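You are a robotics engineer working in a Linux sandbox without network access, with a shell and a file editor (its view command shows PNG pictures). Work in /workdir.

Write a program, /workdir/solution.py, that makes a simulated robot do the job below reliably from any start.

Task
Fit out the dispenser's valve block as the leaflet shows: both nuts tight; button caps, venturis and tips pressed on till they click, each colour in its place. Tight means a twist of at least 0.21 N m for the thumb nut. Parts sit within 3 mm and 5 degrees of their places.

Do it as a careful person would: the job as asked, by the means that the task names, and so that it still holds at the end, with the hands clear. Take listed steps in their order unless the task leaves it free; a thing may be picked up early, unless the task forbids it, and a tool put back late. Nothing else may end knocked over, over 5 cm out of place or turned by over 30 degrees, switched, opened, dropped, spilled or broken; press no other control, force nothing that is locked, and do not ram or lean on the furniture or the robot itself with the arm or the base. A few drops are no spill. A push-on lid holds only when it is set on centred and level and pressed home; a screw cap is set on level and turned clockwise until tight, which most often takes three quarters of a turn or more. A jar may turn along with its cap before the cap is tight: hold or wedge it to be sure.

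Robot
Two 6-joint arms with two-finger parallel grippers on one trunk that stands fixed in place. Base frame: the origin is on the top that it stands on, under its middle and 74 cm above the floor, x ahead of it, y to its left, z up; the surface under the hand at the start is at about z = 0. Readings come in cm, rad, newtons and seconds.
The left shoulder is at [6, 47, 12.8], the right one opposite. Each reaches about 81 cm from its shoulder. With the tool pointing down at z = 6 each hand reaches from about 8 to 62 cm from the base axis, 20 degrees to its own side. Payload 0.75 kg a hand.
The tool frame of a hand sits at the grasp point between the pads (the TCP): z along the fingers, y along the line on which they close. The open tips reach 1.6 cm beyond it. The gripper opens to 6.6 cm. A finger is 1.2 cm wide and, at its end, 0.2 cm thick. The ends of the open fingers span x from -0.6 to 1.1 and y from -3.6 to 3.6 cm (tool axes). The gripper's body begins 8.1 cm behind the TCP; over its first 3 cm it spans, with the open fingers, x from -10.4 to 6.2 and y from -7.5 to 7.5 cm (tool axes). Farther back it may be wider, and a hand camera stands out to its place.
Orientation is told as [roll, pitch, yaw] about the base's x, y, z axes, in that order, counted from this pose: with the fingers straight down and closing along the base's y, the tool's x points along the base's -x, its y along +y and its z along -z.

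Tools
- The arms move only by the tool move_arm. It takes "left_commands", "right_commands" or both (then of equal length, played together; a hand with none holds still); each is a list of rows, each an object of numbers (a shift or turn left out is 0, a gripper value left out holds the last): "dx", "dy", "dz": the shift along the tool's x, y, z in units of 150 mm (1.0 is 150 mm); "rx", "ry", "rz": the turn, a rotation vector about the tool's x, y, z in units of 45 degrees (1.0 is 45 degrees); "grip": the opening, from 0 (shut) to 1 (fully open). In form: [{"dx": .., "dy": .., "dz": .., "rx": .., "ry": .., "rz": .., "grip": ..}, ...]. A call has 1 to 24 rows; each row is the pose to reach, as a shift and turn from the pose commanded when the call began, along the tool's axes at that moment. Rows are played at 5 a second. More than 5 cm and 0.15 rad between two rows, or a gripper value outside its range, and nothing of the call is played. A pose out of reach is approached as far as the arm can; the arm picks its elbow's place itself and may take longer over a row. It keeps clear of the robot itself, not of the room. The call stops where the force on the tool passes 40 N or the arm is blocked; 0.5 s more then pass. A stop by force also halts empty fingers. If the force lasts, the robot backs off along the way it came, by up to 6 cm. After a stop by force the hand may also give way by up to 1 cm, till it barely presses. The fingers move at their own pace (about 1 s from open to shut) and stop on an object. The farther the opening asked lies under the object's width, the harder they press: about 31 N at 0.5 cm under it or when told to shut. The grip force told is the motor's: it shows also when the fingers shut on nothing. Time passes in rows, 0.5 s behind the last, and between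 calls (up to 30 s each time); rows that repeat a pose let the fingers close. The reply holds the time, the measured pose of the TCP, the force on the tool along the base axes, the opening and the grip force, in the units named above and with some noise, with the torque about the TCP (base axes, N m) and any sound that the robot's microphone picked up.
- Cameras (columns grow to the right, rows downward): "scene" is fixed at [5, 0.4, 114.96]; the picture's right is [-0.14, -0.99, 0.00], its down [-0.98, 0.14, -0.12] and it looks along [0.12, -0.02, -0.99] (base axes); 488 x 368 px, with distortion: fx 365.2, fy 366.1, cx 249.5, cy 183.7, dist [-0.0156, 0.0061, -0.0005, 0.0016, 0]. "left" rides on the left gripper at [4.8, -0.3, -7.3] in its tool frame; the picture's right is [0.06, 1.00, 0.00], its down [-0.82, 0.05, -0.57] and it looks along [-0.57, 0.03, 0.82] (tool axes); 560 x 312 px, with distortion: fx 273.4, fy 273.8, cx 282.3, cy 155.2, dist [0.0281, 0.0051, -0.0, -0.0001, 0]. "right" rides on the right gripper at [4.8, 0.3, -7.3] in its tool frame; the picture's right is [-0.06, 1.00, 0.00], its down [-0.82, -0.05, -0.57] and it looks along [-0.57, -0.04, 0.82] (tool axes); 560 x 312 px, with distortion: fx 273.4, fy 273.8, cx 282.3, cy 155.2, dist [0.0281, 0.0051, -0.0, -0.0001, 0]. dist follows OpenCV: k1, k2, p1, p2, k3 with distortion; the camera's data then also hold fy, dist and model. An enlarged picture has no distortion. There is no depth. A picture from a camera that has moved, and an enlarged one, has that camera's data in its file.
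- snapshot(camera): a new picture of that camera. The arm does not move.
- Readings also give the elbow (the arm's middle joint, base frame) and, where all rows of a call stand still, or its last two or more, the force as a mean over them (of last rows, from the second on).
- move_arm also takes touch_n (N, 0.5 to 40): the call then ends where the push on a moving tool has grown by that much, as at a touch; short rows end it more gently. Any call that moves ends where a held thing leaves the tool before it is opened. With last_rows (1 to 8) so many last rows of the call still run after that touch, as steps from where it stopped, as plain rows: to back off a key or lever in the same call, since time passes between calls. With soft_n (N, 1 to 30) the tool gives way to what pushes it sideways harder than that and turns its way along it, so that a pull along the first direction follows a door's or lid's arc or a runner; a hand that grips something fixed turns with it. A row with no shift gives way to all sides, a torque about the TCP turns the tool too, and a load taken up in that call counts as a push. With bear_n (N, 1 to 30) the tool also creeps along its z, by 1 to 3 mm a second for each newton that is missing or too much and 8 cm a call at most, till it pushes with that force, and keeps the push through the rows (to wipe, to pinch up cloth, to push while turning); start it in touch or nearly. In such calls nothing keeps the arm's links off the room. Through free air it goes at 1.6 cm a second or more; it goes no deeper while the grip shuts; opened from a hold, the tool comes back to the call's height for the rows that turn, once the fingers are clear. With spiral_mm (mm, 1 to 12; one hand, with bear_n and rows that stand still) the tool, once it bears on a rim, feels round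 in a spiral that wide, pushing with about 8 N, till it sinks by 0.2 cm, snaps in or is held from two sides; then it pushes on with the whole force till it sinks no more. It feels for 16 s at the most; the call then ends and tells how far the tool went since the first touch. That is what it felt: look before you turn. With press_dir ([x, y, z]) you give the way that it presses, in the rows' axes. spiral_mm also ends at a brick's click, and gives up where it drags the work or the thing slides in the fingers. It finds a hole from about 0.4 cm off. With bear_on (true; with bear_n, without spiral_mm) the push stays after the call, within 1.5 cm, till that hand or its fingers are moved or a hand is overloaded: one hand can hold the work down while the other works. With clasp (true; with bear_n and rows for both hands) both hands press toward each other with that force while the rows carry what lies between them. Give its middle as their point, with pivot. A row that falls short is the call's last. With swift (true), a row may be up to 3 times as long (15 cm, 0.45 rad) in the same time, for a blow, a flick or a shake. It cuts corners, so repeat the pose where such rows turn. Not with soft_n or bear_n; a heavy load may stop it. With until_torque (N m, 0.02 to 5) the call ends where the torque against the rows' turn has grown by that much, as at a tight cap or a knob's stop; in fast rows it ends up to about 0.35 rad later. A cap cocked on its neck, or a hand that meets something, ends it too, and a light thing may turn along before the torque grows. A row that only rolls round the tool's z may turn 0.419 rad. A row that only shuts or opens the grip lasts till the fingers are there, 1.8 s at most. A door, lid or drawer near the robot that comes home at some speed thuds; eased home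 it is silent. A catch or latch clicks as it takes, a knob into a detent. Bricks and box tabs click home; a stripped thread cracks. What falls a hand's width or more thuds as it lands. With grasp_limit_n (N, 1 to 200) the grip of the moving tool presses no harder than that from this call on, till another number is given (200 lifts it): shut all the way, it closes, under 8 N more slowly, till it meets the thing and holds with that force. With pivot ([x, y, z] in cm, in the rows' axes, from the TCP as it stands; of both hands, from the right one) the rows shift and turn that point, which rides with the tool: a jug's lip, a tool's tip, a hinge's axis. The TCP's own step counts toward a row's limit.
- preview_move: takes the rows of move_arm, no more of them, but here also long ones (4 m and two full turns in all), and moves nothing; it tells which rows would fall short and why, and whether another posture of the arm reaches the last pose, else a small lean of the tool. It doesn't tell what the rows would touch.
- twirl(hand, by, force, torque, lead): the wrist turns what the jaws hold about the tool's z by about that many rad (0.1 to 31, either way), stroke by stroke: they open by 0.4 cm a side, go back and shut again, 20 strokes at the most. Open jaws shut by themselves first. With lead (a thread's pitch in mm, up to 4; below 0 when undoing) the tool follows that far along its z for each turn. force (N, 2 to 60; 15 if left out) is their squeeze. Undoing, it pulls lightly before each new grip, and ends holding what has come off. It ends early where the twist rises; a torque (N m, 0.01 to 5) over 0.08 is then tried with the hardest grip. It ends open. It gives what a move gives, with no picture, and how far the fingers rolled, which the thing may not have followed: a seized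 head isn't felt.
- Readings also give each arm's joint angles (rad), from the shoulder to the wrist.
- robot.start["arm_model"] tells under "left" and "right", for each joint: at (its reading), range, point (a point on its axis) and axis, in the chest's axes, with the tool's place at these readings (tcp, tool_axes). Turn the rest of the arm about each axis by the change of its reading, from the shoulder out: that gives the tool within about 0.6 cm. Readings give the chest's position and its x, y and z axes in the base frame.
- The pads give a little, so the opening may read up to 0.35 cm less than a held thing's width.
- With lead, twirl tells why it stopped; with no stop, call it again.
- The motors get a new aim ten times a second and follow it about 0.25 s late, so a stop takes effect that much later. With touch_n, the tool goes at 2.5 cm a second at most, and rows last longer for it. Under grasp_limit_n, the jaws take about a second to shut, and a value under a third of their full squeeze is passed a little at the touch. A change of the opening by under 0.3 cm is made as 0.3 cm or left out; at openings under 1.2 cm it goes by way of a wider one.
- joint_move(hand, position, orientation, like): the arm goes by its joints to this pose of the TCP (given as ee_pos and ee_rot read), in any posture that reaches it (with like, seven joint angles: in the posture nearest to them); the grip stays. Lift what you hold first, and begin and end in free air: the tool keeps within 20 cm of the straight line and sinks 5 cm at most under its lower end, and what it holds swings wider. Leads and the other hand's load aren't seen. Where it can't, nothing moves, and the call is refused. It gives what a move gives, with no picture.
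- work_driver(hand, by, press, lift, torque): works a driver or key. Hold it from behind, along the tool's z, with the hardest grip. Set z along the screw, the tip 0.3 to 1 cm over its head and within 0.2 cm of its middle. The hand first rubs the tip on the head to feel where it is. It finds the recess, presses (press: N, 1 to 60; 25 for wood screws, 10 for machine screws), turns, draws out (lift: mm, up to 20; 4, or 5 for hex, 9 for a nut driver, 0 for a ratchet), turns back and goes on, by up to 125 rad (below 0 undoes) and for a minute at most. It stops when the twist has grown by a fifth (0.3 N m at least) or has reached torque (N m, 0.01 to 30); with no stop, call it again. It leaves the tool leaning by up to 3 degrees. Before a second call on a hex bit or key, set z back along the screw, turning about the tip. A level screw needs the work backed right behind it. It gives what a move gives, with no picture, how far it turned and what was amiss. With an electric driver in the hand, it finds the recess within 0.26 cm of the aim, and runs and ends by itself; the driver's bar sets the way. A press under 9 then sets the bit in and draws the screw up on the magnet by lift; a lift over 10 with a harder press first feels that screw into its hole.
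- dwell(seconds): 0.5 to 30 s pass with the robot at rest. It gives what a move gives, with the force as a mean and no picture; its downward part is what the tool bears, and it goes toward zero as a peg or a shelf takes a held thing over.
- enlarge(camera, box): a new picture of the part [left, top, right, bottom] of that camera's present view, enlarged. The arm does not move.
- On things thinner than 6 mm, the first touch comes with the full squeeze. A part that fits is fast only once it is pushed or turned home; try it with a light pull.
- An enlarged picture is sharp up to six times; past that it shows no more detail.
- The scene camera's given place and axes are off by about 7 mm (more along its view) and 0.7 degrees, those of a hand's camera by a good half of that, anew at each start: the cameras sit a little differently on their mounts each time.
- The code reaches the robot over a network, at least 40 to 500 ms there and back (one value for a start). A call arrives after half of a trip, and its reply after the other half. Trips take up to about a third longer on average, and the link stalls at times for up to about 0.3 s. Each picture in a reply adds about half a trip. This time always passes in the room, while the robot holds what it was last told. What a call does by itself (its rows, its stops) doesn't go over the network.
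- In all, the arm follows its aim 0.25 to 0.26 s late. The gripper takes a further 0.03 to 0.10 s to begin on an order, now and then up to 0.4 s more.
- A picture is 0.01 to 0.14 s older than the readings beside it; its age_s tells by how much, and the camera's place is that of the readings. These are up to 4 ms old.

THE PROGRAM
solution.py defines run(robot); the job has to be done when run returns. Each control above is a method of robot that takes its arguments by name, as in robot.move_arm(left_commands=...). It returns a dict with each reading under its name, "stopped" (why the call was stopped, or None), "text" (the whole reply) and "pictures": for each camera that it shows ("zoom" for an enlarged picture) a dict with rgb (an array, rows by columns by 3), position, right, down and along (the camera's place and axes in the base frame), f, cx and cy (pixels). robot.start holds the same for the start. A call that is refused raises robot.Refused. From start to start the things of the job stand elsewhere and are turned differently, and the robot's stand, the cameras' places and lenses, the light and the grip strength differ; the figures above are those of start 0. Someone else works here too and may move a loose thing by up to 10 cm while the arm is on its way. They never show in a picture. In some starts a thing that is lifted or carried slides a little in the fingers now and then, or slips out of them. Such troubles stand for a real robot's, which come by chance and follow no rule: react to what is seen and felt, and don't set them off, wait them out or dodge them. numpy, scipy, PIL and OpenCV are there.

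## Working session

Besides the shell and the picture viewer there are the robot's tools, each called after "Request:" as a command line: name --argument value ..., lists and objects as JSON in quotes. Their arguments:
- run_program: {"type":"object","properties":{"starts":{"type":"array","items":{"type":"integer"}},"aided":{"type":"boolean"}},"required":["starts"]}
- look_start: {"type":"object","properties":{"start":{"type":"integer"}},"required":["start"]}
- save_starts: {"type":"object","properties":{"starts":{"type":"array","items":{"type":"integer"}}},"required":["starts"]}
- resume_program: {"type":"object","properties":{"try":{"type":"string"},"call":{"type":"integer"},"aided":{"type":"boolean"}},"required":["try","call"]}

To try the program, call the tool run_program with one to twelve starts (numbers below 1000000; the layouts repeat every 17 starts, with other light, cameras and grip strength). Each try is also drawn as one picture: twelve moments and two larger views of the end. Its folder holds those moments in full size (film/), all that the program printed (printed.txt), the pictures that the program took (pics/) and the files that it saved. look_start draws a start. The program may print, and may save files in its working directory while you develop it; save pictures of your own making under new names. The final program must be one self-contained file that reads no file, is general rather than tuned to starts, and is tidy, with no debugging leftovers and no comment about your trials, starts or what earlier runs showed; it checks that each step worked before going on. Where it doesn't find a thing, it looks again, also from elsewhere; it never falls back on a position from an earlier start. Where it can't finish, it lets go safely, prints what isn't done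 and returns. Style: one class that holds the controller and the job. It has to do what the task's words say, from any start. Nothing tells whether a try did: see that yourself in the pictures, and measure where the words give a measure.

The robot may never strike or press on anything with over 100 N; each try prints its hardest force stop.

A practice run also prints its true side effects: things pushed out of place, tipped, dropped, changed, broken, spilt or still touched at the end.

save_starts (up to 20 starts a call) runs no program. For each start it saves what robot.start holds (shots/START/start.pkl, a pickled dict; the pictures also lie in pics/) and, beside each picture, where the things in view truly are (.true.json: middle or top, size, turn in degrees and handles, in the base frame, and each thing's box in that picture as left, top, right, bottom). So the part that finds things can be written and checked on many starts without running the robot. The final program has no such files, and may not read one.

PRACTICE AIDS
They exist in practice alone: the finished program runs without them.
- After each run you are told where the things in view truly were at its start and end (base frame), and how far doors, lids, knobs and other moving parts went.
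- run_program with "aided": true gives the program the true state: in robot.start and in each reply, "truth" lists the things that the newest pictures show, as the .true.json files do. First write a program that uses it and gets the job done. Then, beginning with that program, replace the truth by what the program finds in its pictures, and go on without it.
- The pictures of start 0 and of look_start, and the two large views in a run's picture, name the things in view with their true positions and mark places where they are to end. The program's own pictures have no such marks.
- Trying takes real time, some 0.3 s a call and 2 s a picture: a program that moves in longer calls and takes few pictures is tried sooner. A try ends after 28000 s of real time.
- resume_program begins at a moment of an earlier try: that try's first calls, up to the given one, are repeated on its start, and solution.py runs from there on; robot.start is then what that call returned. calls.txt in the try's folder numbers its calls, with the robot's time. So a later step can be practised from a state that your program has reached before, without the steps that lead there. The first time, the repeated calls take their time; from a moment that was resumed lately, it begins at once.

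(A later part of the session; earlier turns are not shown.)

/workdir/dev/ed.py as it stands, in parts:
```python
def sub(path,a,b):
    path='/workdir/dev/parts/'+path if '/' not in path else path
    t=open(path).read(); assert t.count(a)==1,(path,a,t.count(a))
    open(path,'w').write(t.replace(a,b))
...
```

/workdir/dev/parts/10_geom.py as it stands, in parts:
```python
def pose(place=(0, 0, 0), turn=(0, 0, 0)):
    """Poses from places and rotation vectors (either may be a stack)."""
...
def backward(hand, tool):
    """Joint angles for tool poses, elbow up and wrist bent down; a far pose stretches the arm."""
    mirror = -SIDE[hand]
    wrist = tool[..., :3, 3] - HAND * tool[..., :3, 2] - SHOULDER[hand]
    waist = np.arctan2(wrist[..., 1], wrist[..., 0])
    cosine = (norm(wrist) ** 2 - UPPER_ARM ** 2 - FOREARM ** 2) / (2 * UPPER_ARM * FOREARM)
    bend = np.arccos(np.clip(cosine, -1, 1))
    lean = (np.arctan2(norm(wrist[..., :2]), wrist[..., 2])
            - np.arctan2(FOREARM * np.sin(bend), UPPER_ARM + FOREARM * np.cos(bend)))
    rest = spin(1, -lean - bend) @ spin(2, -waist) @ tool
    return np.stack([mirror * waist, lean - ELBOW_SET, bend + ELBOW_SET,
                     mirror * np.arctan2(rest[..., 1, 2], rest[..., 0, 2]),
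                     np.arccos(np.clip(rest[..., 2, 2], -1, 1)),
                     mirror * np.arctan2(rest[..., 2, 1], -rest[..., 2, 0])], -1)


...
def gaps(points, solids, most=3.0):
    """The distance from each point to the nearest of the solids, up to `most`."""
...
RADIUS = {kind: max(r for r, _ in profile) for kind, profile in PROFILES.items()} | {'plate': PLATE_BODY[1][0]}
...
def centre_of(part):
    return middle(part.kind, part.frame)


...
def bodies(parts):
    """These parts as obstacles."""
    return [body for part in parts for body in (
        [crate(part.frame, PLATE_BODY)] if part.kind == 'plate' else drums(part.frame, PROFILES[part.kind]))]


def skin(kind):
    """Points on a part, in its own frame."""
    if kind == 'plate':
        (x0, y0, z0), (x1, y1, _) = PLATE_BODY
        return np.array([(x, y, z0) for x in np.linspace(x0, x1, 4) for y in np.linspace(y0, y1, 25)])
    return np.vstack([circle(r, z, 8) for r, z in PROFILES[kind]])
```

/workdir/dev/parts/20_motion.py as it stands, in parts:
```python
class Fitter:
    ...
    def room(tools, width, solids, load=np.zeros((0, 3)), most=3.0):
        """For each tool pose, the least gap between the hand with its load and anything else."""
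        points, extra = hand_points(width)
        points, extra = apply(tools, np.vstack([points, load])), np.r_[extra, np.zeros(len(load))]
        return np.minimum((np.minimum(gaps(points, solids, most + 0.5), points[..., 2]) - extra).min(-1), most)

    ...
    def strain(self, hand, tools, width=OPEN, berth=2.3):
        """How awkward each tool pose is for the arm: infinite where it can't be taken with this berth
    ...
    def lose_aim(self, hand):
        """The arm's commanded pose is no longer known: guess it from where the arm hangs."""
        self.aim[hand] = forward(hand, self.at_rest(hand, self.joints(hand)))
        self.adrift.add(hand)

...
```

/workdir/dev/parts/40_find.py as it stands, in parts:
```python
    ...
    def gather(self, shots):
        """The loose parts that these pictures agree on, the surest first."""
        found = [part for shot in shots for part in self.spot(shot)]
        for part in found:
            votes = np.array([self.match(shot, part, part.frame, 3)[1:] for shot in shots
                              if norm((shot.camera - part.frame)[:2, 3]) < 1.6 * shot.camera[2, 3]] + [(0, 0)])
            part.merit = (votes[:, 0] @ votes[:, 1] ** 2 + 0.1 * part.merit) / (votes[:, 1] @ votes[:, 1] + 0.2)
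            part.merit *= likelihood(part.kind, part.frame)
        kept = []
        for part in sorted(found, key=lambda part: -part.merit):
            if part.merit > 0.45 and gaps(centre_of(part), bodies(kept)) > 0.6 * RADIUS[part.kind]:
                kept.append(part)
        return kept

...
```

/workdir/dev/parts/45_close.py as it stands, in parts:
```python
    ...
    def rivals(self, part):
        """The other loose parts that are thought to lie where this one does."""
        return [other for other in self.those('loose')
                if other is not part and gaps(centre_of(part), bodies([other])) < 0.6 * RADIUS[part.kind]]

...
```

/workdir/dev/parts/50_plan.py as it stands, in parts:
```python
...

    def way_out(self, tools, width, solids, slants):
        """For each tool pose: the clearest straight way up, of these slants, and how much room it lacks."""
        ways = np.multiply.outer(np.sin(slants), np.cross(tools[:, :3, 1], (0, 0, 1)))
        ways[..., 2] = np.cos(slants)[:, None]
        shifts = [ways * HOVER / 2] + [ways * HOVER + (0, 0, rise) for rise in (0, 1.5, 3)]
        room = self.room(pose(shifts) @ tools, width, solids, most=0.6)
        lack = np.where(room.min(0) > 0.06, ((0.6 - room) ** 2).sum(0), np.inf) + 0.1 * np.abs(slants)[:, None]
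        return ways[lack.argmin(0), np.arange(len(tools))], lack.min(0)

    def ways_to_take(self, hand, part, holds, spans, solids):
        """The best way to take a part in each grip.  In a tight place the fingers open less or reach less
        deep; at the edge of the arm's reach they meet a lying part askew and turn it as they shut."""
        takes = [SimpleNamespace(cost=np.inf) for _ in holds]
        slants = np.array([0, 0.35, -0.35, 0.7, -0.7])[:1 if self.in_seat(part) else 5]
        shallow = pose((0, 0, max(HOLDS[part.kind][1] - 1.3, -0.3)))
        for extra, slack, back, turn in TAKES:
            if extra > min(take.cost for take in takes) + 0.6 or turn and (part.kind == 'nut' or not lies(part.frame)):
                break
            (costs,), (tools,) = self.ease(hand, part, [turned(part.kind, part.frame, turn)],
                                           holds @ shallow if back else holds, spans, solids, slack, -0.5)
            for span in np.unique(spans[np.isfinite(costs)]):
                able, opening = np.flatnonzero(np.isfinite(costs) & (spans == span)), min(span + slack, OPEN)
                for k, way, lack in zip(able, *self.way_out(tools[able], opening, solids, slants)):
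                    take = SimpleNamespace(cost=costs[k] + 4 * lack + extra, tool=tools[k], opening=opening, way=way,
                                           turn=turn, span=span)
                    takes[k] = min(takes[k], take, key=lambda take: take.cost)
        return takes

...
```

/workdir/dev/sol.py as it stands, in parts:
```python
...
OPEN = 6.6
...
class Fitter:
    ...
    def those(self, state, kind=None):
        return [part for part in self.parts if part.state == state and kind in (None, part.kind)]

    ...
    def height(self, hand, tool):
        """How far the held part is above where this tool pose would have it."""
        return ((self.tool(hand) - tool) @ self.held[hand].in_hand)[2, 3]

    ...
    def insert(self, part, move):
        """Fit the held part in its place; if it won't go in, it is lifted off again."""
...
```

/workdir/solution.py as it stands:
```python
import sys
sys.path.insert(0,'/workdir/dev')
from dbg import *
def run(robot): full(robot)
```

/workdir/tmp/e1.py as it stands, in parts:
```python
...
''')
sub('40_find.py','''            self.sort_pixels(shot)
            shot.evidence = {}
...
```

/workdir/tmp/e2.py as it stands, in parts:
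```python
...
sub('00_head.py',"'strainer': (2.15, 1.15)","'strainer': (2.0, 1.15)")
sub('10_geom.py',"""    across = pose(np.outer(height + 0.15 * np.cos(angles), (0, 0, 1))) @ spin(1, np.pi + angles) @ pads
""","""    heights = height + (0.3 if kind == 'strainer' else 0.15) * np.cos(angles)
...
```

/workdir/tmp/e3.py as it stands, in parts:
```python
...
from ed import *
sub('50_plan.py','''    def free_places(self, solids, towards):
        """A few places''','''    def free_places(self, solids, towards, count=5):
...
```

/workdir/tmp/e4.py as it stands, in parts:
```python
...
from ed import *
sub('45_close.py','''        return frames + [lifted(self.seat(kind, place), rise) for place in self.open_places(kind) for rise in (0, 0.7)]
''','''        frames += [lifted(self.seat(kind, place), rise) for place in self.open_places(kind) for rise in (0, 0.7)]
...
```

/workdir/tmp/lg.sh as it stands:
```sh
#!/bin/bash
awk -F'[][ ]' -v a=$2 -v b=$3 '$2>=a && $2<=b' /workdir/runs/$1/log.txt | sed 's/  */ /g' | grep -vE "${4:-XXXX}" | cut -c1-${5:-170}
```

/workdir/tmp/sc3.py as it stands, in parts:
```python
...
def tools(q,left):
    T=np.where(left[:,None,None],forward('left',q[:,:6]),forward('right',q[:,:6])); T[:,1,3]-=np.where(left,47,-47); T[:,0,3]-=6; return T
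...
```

```bash
cd /workdir && cat dev/dbg.py; cat dev/drop.py; cat dev/brief.py
```

```text
import sys,pickle,time,copy,traceback
sys.path.insert(0,'/workdir/dev')
from sol import *
np.set_printoptions(linewidth=200,suppress=True,precision=2)
def slim(sh):
    d=SimpleNamespace(**{k:v for k,v in vars(sh).items() if k in ('hand','f','width','centre','reading','truth','time','tag','tool','camera','call')})
    d.jpg=cv2.imencode('.jpg',sh.rgb[...,::-1],[cv2.IMWRITE_JPEG_QUALITY,97,cv2.IMWRITE_JPEG_SAMPLING_FACTOR,cv2.IMWRITE_JPEG_SAMPLING_FACTOR_444])[1]; return d
def tell(p): return f"{p.kind}/{p.colour}{centre_of(p).round(1)}{'L%.0f'%np.degrees(np.arctan2(p.frame[1,2],p.frame[0,2])) if lies(p.frame) else '^v'[int(p.frame[2,2]<0)]}:{p.merit:.2f}"
def tilt(T): return round(float(np.degrees(np.arccos(np.clip(-T[2,2],-1,1)))))
class D(Fitter):
    def __init__(s,robot,state=None):
        s.log=[]; s.shots=[]; s.tag=''; s.t0=time.time(); s.calls=0; s.out=open('log.txt','w'); s.last=None
        if state is None: Fitter.__init__(s,robot)
        else:
            Fitter.__init__(s,SimpleNamespace(start=pickle.load(open('/workdir/shots/0/start.pkl','rb'))))
            s.__dict__.update(pickle.load(open(state,'rb')) if isinstance(state,str) else state); s.robot=robot; s.reply={**s.reply,**robot.start}
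    def say(s,*a): print(f"[{s.calls} {s.reply['time']:.0f}]",*a,file=s.out,flush=True)
    def call(s,name,**k):
        r=Fitter.call(s,name,**k)
        if 'refused' in (r['stopped'] or ''): s.say('REFUSED',name,r['stopped']); return r
        s.calls+=1
        if name not in('enlarge','preview_move'):
            s.log.append(dict(call=s.calls,name=name,tag=s.tag,args={a:b for a,b in k.items() if 'commands' not in a},reply={a:b for a,b in r.items() if a not in('pictures','truth','arm_model')}))
            L=[l for l in r['text'].splitlines() if not l.startswith(('left_','right_','chest','time')) and 'joints allow' not in l and 'stops so far' not in l]
            if r.get('stopped') or L: s.say('TEXT',name,r.get('stopped'),' / '.join(L)[:400])
        return r
    def state(s): return {k:v for k,v in vars(s).items() if k not in('robot','log','shots','t0','out','cases')}
    def checkpoint(s,name=None):
        d=s.state(); d['reply']={k:v for k,v in d['reply'].items() if k!='pictures'}
        pickle.dump(d,open(f'cp{s.calls}.pkl','wb')); name and s.say('checkpoint',name,'real',round(time.time()-s.t0))
    def play(s,hand,c,*a,**k):
        q0=s.joints(hand)-s.offset[hand]
        ok=Fitter.play(s,hand,c,*a,**k); s.log[-1].update(hand=hand,commands=np.array(c),q0=q0,q=s.joints(hand)-s.offset[hand])
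        return ok
    def shoot(s,hand,*a,**k):
        sh=Fitter.shoot(s,hand,*a,**k); sh.truth=s.reply.get('truth'); sh.time=s.reply['time']; sh.tag=s.tag; sh.call=s.calls
        s.shots.append(slim(sh)); return sh
    def dump(s,name='D.pkl'):
        pickle.dump(SimpleNamespace(**{k:v for k,v in vars(s).items() if k not in('robot','out')}),open(name,'wb'))
    def fit(s,*a,**k):
        s.last=Fitter.fit(s,*a,**k); s.scores=getattr(s,'scores',[])[-40:]+[round(float(s.last.score),2)]; return s.last
    def survey(s,*a,**k):
        s.tag='survey'; s.say('SURVEY',a,k); r=Fitter.survey(s,*a,**k); s.say('surveyed',len(s.boards),s.leaflet is not None,len(s.those('loose'))); return r
    def search_block(s,kind):
        s.tag='search '+kind; n=len(s.parts); t=time.process_time(); s.say('SEARCH BLOCK',kind); s.checkpoint(); Fitter.search_block(s,kind); s.say('SEARCH found',[(tell(p),apply(inverse(s.block),[centre_of(p)])[0]) for p in s.parts[n:]],f'{time.process_time()-t:.0f}s')
    def look_for(s,p,at,n): s.say('LOOK FOR',tell(p),at,n); Fitter.look_for(s,p,at,n); s.say('LOOK end',s.known(p.kind,p.colour)>=n)
    def fit_out(s,kind):
        s.say('STEP',kind); s.checkpoint(kind); r=Fitter.fit_out(s,kind); s.say('STEP END',kind,r); return r
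    def move_on(s,p,*a):
        if not p.examined: s.checkpoint()
        return Fitter.move_on(s,p,*a)
    def shift_away(s,p): s.say('SHIFT',tell(p)); return Fitter.shift_away(s,p)
    def set_aside(s,h): s.say('SET ASIDE'); return Fitter.set_aside(s,h)
    def enter(s,p,h,T): r=Fitter.enter(s,p,h,T); s.say('enter',r,round(s.height(h,T),2)); return r
    def stir(s,h,T):
        a=s.height(h,T); r=Fitter.stir(s,h,T); s.say(f' STIR {a:.2f}->',((s.tool(h)-T)@s.held[h].in_hand)[:3,3],s.reply[h+'_contact_force']); return r
    def roll(s,h,a,n,*b,**k):
        r=Fitter.roll(s,h,a,n,*b,**k); a>0 and s.say(f' roll {a:.1f}',r,s.tool(h)[:3,3],s.reply[h+'_contact_force'],s.reply[h+'_moment'][2],s.width(h)); return r
    def on_seat(s,*a): r=Fitter.on_seat(s,*a); s.say(' on seat',round(r.score,2),r.count,round(r.rise,2)); return r
    def learn(s,h):
        s.tag='cal'; r=Fitter.learn(s,h); s.say('learn',h,r,len(s.sightings),s.offset[h]*57.3,twist(s.block)); return r
    def revise(s,shots):
        old=s.those('loose'); Fitter.revise(s,shots); new=s.those('loose')
        s.say('revise','-',[tell(p) for p in old if p.state!='loose'],'+',[tell(p) for p in new if not any(p is q for q in old)])
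    def identify(s,shots,p,*a):
        s.scores=[]; c=centre_of(p); r=Fitter.identify(s,shots,p,*a); s.say(' identify',r,tell(p),centre_of(p)-c,sorted(s.scores)[::-1][:1]+sorted(set(np.round(s.scores,1).tolist()))[::-1][1:3]); return r
    def examine(s,p):
        s.tag='examine '+p.kind; s.say('EXAMINE',tell(p)); return Fitter.examine(s,p)
    def plan(s,p,*a,**k):
        t=time.process_time(); m=Fitter.plan(s,p,*a,**k)
        s.say('PLAN',tell(p),*([m.hand,round(m.cost,1),*([tilt(m.take.tool),'open',round(m.take.opening,1),'way',tilt(-pose(m.take.way)[:,[0,1,3]]),'turn',m.take.turn] if hasattr(m.take,'tool') else []),'put',tilt(m.put),m.goal[:3,3],m.goal[:3,2],m.place] if m else ['NONE']),f'{time.process_time()-t:.1f}s'); return m
    def take(s,p,h,t):
        s.tag='take '+p.kind; s.scores=[]; c=centre_of(p); r=Fitter.take(s,p,h,t); s.say('take',p.state,s.scores,centre_of(p)-c,'w',s.width(h),s.reply[h+'_gripper_force'],s.reply[h+'_contact_force']); s.tag='carry '+p.kind; return r
    def travel(s,h,T,*a,**k):
        r=Fitter.travel(s,h,T,*a,**k); r or s.say('NOTE travel failed',h,T[:3,3],s.tool(h)[:3,3]); return r
    def route(s,h,*a):
        r=Fitter.route(s,h,*a); (r is None or len(r)>4) and s.say('NOTE route',r and len(r)); return r
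    def put_down(s,p,m):
        r=Fitter.put_down(s,p,m); s.say('put',p.state,p.examined,s.scores[-1:],centre_of(p)-middle(p.kind,m.goal)); return r
    def look_in_hand(s,h):
        p=s.held[h]; old=p.in_hand; s.scores=[]; r=Fitter.look_in_hand(s,h)
        s.__dict__.setdefault('cases',[]).append(('hand',s.calls,h,p.kind,p.colour,old,p.in_hand))
        s.say(' in hand',s.scores,middle(p.kind,p.in_hand)-middle(p.kind,old),twist(p.in_hand@inverse(old))[3:]*57,'w',s.width(h)); return r
    def block_here(s,sh):
        b=Fitter.block_here(s,sh); d=b@inverse(s.block); s.say(' block',s.scores[-1],s.last.count,(d@sh.tool-sh.tool)[:3,3],twist(d)[3:]*57); return b
    def nudge(s,h,T,P,w):
        n=s.calls; m=s.miss(h,T,P); Fitter.nudge(s,h,T,P,w); s.calls>n and s.say(f' nudge {m:.2f}->{s.miss(h,T,P):.2f} in',s.calls-n)
    def push(s,h,T,F):
        r=Fitter.push(s,h,T,F); s.say(f' push {F}',((s.tool(h)-T)@s.held[h].in_hand)[:3,3] if s.held[h] else None,s.reply[h+'_contact_force'],s.width(h)); return r
    def let_go(s,h,*a):
        f=s.reply[h+'_contact_force']; p=s.held[h]; Fitter.let_go(s,h,*a); s.say(' let go',f,p.frame[:3,3],p.frame[:3,2]*57)
    def truth(s,name): return [(t['centre'],t['yaw'],t['tilt'],*[(k,v) for k,v in t.items() if k not in('name','centre','yaw','tilt','size','box','foot_top_z')]) for t in s.reply.get('truth',[]) if name in t['name']]
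def full(robot,state=None,cls=D):
    s=cls(robot,state)
    try:
        if state is None: s.work()
        else:
            s.locate_block=s.learn=lambda *a:True; real=s.survey
            def skip(): del s.survey,s.locate_block,s.learn
            s.survey=skip; s.work()
    except SystemExit: pass
    except Exception: s.say(traceback.format_exc()); print('CRASH')
    finally: s.say('END real',round(time.time()-s.t0),sorted(s.done)); s.dump()
from dbg import *
class Drop(D):
    """practice only: lets some parts fall over the block; the normal flow has to recover"""
    odds=dict(strainer=0.25,plate=0.0,nut=0.3,cap=0.25,venturi=0.25,tip=0.25)
    def insert(s,part,move):
        if not hasattr(s,'rng'): s.rng=np.random.default_rng(int(abs(s.block[0,3])*1e4)); s.asked=set()
        key=part.kind,len(s.done)
        if key in s.asked: return D.insert(s,part,move)
        s.asked.add(key)
        if s.rng.random()>s.odds[part.kind]: return D.insert(s,part,move)
        h=move.hand
        for k in range(20):
            if part.kind=='plate': T=pose(s.block[:3,0]*s.rng.uniform(-2,9)+(0,0,s.rng.uniform(10,11.5)-move.goal[2,3]))@move.put
            else:
                at=apply(s.block,[(s.rng.uniform(-7,2),SIDE[h]*s.rng.uniform(-3,15),0)])[0]
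                T=pose(np.r_[(at-move.goal[:3,3])[:2],s.rng.uniform(9.5,12)-move.goal[2,3]])@move.put
            if np.isfinite(s.strain(h,T)) and s.room(T,OPEN,s.obstacles(),s.carried(h))>0.5 and s.travel(h,T): break
        s.grip(h,part.span+1.0); s.call('dwell',seconds=1.0); s.grip(h,0); s.say('DROPPED',part.kind,part.colour,apply(inverse(s.block),[s.tool(h)[:3,3]])[0]); s.checkpoint()
    def fit_out(s,kind):
        D.fit_out(s,kind); return True
class PlateDrop(Drop):
    odds=dict(strainer=0,plate=1,nut=0,cap=0,venturi=0,tip=0)
    def fit_out(s,kind):
        return D.fit_out(s,kind) and kind!='plate'
    def look_for(s,p,at,n):
        if p.kind!='plate': return D.look_for(s,p,at,n)
        s.survey(place=at,radius=15); s.search_block('plate')
        s.say('TRUTH',[(apply(inverse(s.block),[t['centre']])[0],t['yaw'],t['tilt'],t['size']) for t in s.reply.get('truth',[]) if 'plate' in t['name']])
        raise SystemExit
"""python dev/brief.py RUN... : anomalies of a run's log"""
import sys,re,glob
for pat in sys.argv[1:]:
  for d in sorted(glob.glob('/workdir/runs/'+pat)):
    L=open(d+'/log.txt').read().splitlines(); print('==',d.split('/')[-1]); n=dict(take=0,put=0,exam=0); last=''
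    for l in L:
        m=re.match(r'\[(\d+) (\d+)\] +(.*)',l)
        if not m: print(l[:200]); continue
        t=m[3]; show=False
        n['take']+=t.startswith('take'); n['put']+=t.startswith('put '); n['exam']+=t.startswith('EXAMINE')
        if t.startswith(('EXAMINE','PLAN')): last=t.split()[1].split('[')[0]
        if t.startswith('TEXT'): show='snap' not in t and 'None stops so far' not in t and not ('twirl None' in t or 'torque grew' in t)
        elif t.startswith(('SURVEY (','SEARCH','LOOK','DROPPED','SHIFT','SET ASIDE','REFUSED','Traceback','enter False','take loose','put held','put gone','NOTE')): show='route 5' not in t and t!='SURVEY () {}'
        elif t.startswith('STIR'): n['stir']=n.get('stir',0)+1
        elif t.startswith('identify False'): show=True
        elif t.startswith('PLAN'): show='NONE' in t
        elif t.startswith('STEP END'): show='False' in t
        elif t.startswith('surveyed'): show=n['take']==0 and '2 True 19' not in t
        elif t.startswith('learn'): show='False' in t
        elif t.startswith('END'): show=True; t=t[:14]+f" done {t.count('(')} {n}"
        elif t.startswith('revise'): show=n['exam']>0 and '- [] ' not in t
        elif t.startswith('in hand'):
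            v=re.findall(r'\[([^\]]*)\]',t); show=max(map(float,v[0].split(',')))<0.7 or max(abs(float(x)) for x in v[1].split())>0.3 or max(abs(float(x)) for x in v[2].split())>6
        elif t.startswith('on seat'): show=float(t.split()[2])<0.6
        elif t.startswith('let go'): show=max(abs(float(x)) for x in re.findall(r'\[([^\]]*)\]',t)[0].split(','))>24
        if show: print(m[1],last if not t.startswith(('PLAN','identify','revise','SHIFT','END','SURVEY','surveyed')) else '',re.sub(r'\s+',' ',t)[:170])
```

```bash
cd /workdir && cat dev/ed.py dev/build.py && python - <<'E'
import sys; sys.path.insert(0,'dev')
from ed import *
sub('10_geom.py','''    """Joint angles for tool poses, elbow up and wrist bent down; a far pose stretches the arm."""''','''    """Joint angles for tool poses, elbow up and wrist bent down; a far pose all but stretches the arm."""''')
sub('10_geom.py','bend = np.arccos(np.clip(cosine, -1, 1))','bend = np.arccos(np.clip(cosine, -1, 0.985))')
sub('20_motion.py','''< 2:
                return True
        self.tried''','''< 2:
                return True
            self.lose_aim(hand)
        self.tried''')
sub('50_plan.py','def way_out(self, tools, width, solids, slants):','def way_out(self, hand, tools, width, solids, slants):')
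sub('50_plan.py','''        lack = np.where(room.min(0) > 0.06, ((0.6 - room) ** 2).sum(0), np.inf) + 0.1 * np.abs(slants)[:, None]
''','''        able = (room.min(0) > 0.06) & np.isfinite(self.strain(hand, pose(shifts[1]) @ tools, width, -0.5))
        lack = np.where(able, ((0.6 - room) ** 2).sum(0), np.inf) + 0.1 * np.abs(slants)[:, None]
''')
sub('50_plan.py','self.way_out(tools[able], opening, solids, slants)','self.way_out(hand, tools[able], opening, solids, slants)')
E
python dev/build.py; cat tmp/p8.py; ls runs/040_start68/cp*.pkl | tr '\n' ' '
```

```text
def sub(path,a,b):
    path='/workdir/dev/parts/'+path if '/' not in path else path
    t=open(path).read(); assert t.count(a)==1,(path,a,t.count(a))
    open(path,'w').write(t.replace(a,b))
def cut(path,a,b,new):
    path='/workdir/dev/parts/'+path if '/' not in path else path
    t=open(path).read(); assert t.count(a)==1,(path,a,t.count(a)); i=t.index(a); j=t.index(b,i+1) if b else len(t)
    open(path,'w').write(t[:i]+new+t[j:])
import glob
open('/workdir/dev/sol.py','w').write(''.join(open(f).read() for f in sorted(glob.glob('/workdir/dev/parts/*.py'))))
import sys,io; sys.path.insert(0,'/workdir/dev')
from dbg import *
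import os; os.chdir('/workdir/tmp')
def state(p):
    s=D(SimpleNamespace(start={}),'/workdir/runs/'+p); s.out=sys.stdout; return s
if __name__=='__main__':
  for p in sys.argv[1:]:
    s=state(p); print('=====',p,twist(s.block))
    for part in s.those('loose'):
        m=s.plan(part)
        if m:
            h=m.hand; s.reply[h+'_width']=6.6
            t=time.process_time(); r=s.route(h,backward(h,pose(HOVER*m.take.way)@m.take.tool),m.take.opening)
            v=s.viewpoint(part)
            print('      route',r and len(r),'view',v[0],round(time.process_time()-t,1))
runs/040_start68/cp1036.pkl runs/040_start68/cp1091.pkl runs/040_start68/cp115.pkl runs/040_start68/cp145.pkl runs/040_start68/cp173.pkl runs/040_start68/cp200.pkl runs/040_start68/cp226.pkl runs/040_start68/cp257.pkl runs/040_start68/cp337.pkl runs/040_start68/cp433.pkl runs/040_start68/cp464.pkl runs/040_start68/cp491.pkl runs/040_start68/cp538.pkl runs/040_start68/cp569.pkl runs/040_start68/cp573.pkl runs/040_start68/cp614.pkl runs/040_start68/cp686.pkl runs/040_start68/cp690.pkl runs/040_start68/cp818.pkl runs/040_start68/cp875.pkl runs/040_start68/cp925.pkl runs/040_start68/cp979.pkl 
```

```bash
cd /workdir && python dev/brief.py '040_start79' '040_start75' | cut -c1-200; bash tmp/lg.sh 040_start75 715 790 'XXXX' 200
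```

```text
== 040_start79
196 strainer/pale NOTE travel failed left [50.04 9.77 6.28] [53.21 7.14 8.16]
198 strainer/pale NOTE travel failed left [49.76 10.78 6.14] [50.61 9.74 14.5 ]
202 strainer/pale TEXT move_arm stopped in row 24 (left hand): the arm was blocked; the commanded pose is now the measured one stopped in row 24 (left hand): the arm was blocked; the comma
202 strainer/pale NOTE travel failed left [27. 46. 22.] [55.61 39.02 28.4 ]
688  revise - ['strainer/pale[28.4 17.1 3.1]^:0.63'] + []
748  revise - ['tip/pink[ 46.1 -44.7 0.8]L-75:0.91'] + ['tip/pink[ 50.2 -41.2 0.8]L-165:0.68']
748  identify False tip/pink[ 46.1 -44.7 0.8]L-75:0.91 [0. 0. 0.] [0.09]
748 tip/pink LOOK FOR tip/pink[ 46.1 -44.7 0.8]L-75:0.91 [ 46.1 -44.67 0.75] 1
748 tip/pink LOOK end True
978  END real 777 [ done 19 {'take': 34, 'put': 15, 'exam': 22, 'stir': 4}
== 040_start75
109  surveyed 2 True 20
723  identify False venturi/black[44.7 37.7 2.9]L-105:0.55 [0. 0. 0.] [0.5, 0.4, 0.3]
731 venturi/black take loose [0.96] [ 0.07 -0.04 0. ] w 6.6 0.0 [2.2, -1.2, -1.0]
735  revise - ['venturi/black[45.6 38.4 1.1]L-101:0.75'] + ['venturi/black[46.1 38.3 1.1]L-120:0.72']
735  identify False venturi/black[44.7 37.7 2.9]L-105:0.55 [0. 0. 0.] [0.47, 0.4, 0.3]
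735 venturi/black LOOK FOR venturi/black[45.6 38.4 1.1]L-101:0.75 [45.61 38.37 1.14] 4
735 venturi/black LOOK end True
751 venturi/black take loose [0.87] [ 0.06 -0.04 0. ] w 6.6 0.2 [-1.3, -0.1, -0.2]
755  identify False venturi/black[44.7 37.7 2.9]L-105:0.55 [0. 0. 0.] [0.58, 0.5, 0.4]
755  identify False venturi/black[45.7 37.8 1.1]L-129:0.75 [0. 0. 0.] [0.88, 0.8, 0.6]
758 venturi/black LOOK FOR venturi/black[45.7 37.8 1.1]L-129:0.75 [45.71 37.84 1.14] 4
758 venturi/black LOOK end True
984 tip/purple in hand [0.68, 0.67, 0.66, 0.55, 0.5, 0.53, 0.41, 0.49, 0.62, 0.6] [0.01 0.01 0.01] [-0.19 0.15 0.07] w 1.36
1113  END real 797 [ done 19 {'take': 37, 'put': 16, 'exam': 22, 'stir': 4}
[715 1152] TEXT move_arm None heard: snap
[715 1152] push 18 [ 0.02 -0.01 0.07] [-0.3, -1.1, 18.1] 2.14
[715 1152] enter True 0.07
[718 1157] let go [-0.3, -1.1, 18.1] [26.84 6.88 4.16] [-0.38 0.35 57. ]
[720 1157] block 0.81 250 [0.01 0.01 0.01] [-0.06 -0.02 0.03]
[720 1157] on seat 0.71 216 0.23
[720 1157] EXAMINE venturi/black[45.8 38.3 1.1]L-105:0.71
[723 1162] revise - [] + []
[723 1162] identify True venturi/black[45.5 38.4 1.1]L-101:0.71 [-0.66 0.31 0. ] [0.88, 0.6, 0.5]
[723 1162] identify False venturi/black[44.7 37.7 2.9]L-105:0.55 [0. 0. 0.] [0.5, 0.4, 0.3]
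[723 1162] PLAN venturi/black[45.5 38.4 1.1]L-101:0.75 left 10.5 15 open 6.6 way 0 turn 0.45 put 0 [44. 18.8 1.13] [-0. -1. 0.] None 1.5s
[728 1176] nudge 0.13->0.06 in 1
[731 1180] take loose [0.96] [ 0.07 -0.04 0. ] w 6.6 0.0 [2.2, -1.2, -1.0]
[731 1180] EXAMINE venturi/black[45.6 38.4 1.1]L-101:0.75
[735 1187] revise - ['venturi/black[45.6 38.4 1.1]L-101:0.75'] + ['venturi/black[46.1 38.3 1.1]L-120:0.72']
[735 1187] identify False venturi/black[44.7 37.7 2.9]L-105:0.55 [0. 0. 0.] [0.47, 0.4, 0.3]
[735 1187] identify True venturi/black[45.7 38.4 1.1]L-128:0.72 [-0.36 0.08 0. ] [0.85, 0.6, 0.5]
[735 1187] LOOK FOR venturi/black[45.6 38.4 1.1]L-101:0.75 [45.61 38.37 1.14] 4
[735 1187] LOOK end True
[735 1187] PLAN venturi/black[45.7 38.4 1.1]L-128:0.75 left 13.9 45 open 6.6 way 40 turn 0.45 put 0 [52. 36.8 1.13] [-0. -1. 0.] None 1.3s
[744 1206] nudge 0.29->0.08 in 5
[748 1212] nudge 0.15->0.08 in 3
[751 1217] take loose [0.87] [ 0.06 -0.04 0. ] w 6.6 0.2 [-1.3, -0.1, -0.2]
[751 1217] EXAMINE venturi/black[45.8 38.4 1.1]L-129:0.75
[755 1225] revise - [] + []
[755 1225] identify False venturi/black[44.7 37.7 2.9]L-105:0.55 [0. 0. 0.] [0.58, 0.5, 0.4]
[755 1225] identify False venturi/black[45.7 37.8 1.1]L-129:0.75 [0. 0. 0.] [0.88, 0.8, 0.6]
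[755 1225] EXAMINE venturi/black[45.7 37.8 1.1]L-129:0.75
[758 1231] revise - [] + []
[758 1231] identify True venturi/black[45.3 37.8 1.1]L-132:0.55 [ 0.64 0.07 -1.8 ] [0.97, 0.7, 0.6]
[758 1231] LOOK FOR venturi/black[45.7 37.8 1.1]L-129:0.75 [45.71 37.84 1.14] 4
[758 1231] LOOK end True
[758 1231] PLAN venturi/black[45.3 37.8 1.1]L-132:0.75 left 7.1 40 open 3.0 way 0 turn 0 put 52 [12. 16. 0.] [0. 0. 1.] None 0.3s
[764 1246] nudge 0.13->0.05 in 1
[766 1248] take held [0.59] [0. 0. 0.] w 2.17 32.8 [0.7, -0.4, -1.0]
[770 1254] in hand [0.94] [-0.15 0.04 -0.08] [-0.86 1.93 -1.08] w 2.17
[774 1260] let go [-0.8, -1.3, 5.3] [12. 15.65 0.17] [ 0.82 0.3 56.99]
[776 1260] put loose True [0.9] [-0.02 -0.36 0. ]
[776 1260] PLAN venturi/black[12. 15.6 2.8]^:0.75 left 0.5 15 open 3.6 way 0 turn 0 put 15 [26.84 0.28 4.05] [0. 0. 1.] 2 0.1s
[783 1271] nudge 0.23->0.07 in 3
[785 1273] take held [0.9] [-0.02 -0.05 0. ] w 2.14 33.2 [0.3, -0.7, -1.6]
[788 1277] in hand [0.75, 0.75, 0.46, 0.39, 0.31, 0.46, 0.33, 0.34, 0.28, 0.32] [-0.01 -0.05 -0. ] [-0.01 -0.11 0. ] w 2.14
[788 1277] block 0.81 355 [ 0.02 -0.01 -0. ] [0.15 0.01 0.01]
[790 1280] nudge 0.22->0.06 in 1
```

```bash
cd /workdir && python - <<'E'
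import sys; sys.path.insert(0,'dev')
from ed import *
sub('10_geom.py','''def skin(kind):''','''def overlap(part, other):
    """Whether a part is thought to be where another is, at whatever height."""
    return gaps(np.r_[centre_of(part)[:2], centre_of(other)[2]], bodies([other])) < 0.6 * RADIUS[part.kind]


def skin(kind):''')
sub('40_find.py','''and gaps(centre_of(part), bodies(kept)) > 0.6 * RADIUS[part.kind]:''','''and not any(overlap(part, other) for other in kept):''')
sub('45_close.py','''        return [other for other in self.those('loose')
                if other is not part and gaps(centre_of(part), bodies([other])) < 0.6 * RADIUS[part.kind]]''','''        return [other for other in self.those('loose') if other is not part and overlap(part, other)]''')
sub('50_plan.py','''            for span in np.unique(spans[np.isfinite(costs)]):
''','''            for span in np.unique(spans[np.isfinite(costs) & (spans <= (2 * RADIUS[part.kind] if turn else OPEN))]):
''')
E
python dev/build.py; cat tmp/sv.py; time python tmp/sv.py '040_*' 2>&1 | cut -c1-220
```

```text
"""python tmp/sv.py RUN... : replay the first survey's detection against the layout's truth"""
import sys,re; sys.path.insert(0,'/workdir/dev'); sys.path.insert(0,'/workdir/tmp')
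from tools import *
from lay import layout
import dbg
NAME={'strainer':'strainer','venturi':'venturi','tip':'tip','cap':'cap','nut':'nut'}
def survey_of(run):
    s=revive(run+'/D.pkl'); shots=[]
    for sh in s.shots:
        if sh.tag=='survey': shots.append(s.develop(sh))
        elif shots: break
    s.parts=[new_part('plate','slate',s.rests,1.0)] if s.rests is not None else []
    return s,shots
def report(run):
    s,shots=survey_of(run); t=time.process_time(); s.revise(shots); t=time.process_time()-t
    P=[p for p in s.those('loose') if p.kind!='plate']; T=[t for t in layout(int(run.split('start')[1])%17) if t['name'].split()[-1] in NAME]
    out=[]
    for k in NAME:
        Q=sorted([p for p in P if p.kind==k],key=lambda p:-p.merit)
        out.append(k[:3]+' '+' '.join('%d%s'%(100*p.merit,'L' if lies(p.frame) and k in('strainer','nut') else '^' if not lies(p.frame) and k in('tip','venturi') else '') for p in Q))
    miss=[(t['name'].split()[-1],t['centre']) for t in T if not any(p.kind==t['name'].split()[-1] and norm((centre_of(p)-t['centre'])[:2])<1.8 for p in P)]
    print(run[4:],' | '.join(out),'MISS' if miss else '',*miss,flush=True)
if __name__=='__main__':
    for pat in sys.argv[1:]:
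        for d in sorted(glob.glob('/workdir/runs/'+pat)): report(d.split('/')[-1])
start46 str 88 88 84 83 | ven 86 83 75 74 | tip 90 88 86 78 | cap 93 87 80 75 | nut 85 70 
start48 str 91 89 86 86 | ven 85 85 80 80 | tip 91 85 84 77 | cap 90 84 81 69 | nut 85 80 
start68 str 87 86 86 83 | ven 85 83 79 78 | tip 89 85 84 84 | cap 84 83 82 62 | nut 77 73 
start69 str 86 85 82 82 | ven 85 83 83 79 | tip 89 87 83 80 | cap 87 86 85 73 | nut 73 73 
start71 str 90 88 84 61 | ven 87 83 78 77 | tip 89 83 83 83 | cap 91 87 84 83 | nut 80 68 
start73 str 88 88 88 86 | ven 87 85 77 75 | tip 90 88 84 83 | cap 91 89 88 85 | nut 80 69 
start74 str 89 87 86 85 | ven 81 76 75 74 51 | tip 89 85 84 83 | cap 92 86 83 82 | nut 76 73 
start75 str 87 84 82 82 | ven 84 80 71 69 | tip 89 89 86 84 | cap 90 87 84 82 | nut 83 60 
start76 str 91 86 86 77 | ven 86 83 79 76 | tip 90 86 84 75 | cap 91 81 74 73 | nut 83 78 
start77 str 89 85 82 78 | ven 82 81 78 69 | tip 88 87 85 78 | cap 91 89 89 86 | nut 83 64 
start78 str 86 85 82 77 | ven 85 80 80 76 | tip 86 85 84 78 | cap 89 86 79 78 | nut 80 63 
start79 str 89 88 87 83 | ven 83 82 80 74 | tip 90 85 85 83 | cap 88 85 85 81 | nut 79 74 
real	1m58.330s
user	1m58.656s
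sys	0m1.227s
```

```bash
cd /workdir && cp dev/sol.py solution.py && cp dev/sol.py dev/sol_v3.py && awk 'length>120' solution.py | wc -l; wc -l solution.py; df -h /workdir | tail -1; free -m; du -sh runs
```

```text
0
1983 solution.py
/dev/vda        252G   13G   69G  16% /
               total        used        free      shared  buff/cache   available
Mem:            3984         413        3007          13         848        3570
Swap:              0           0           0
9.8G	runs
```

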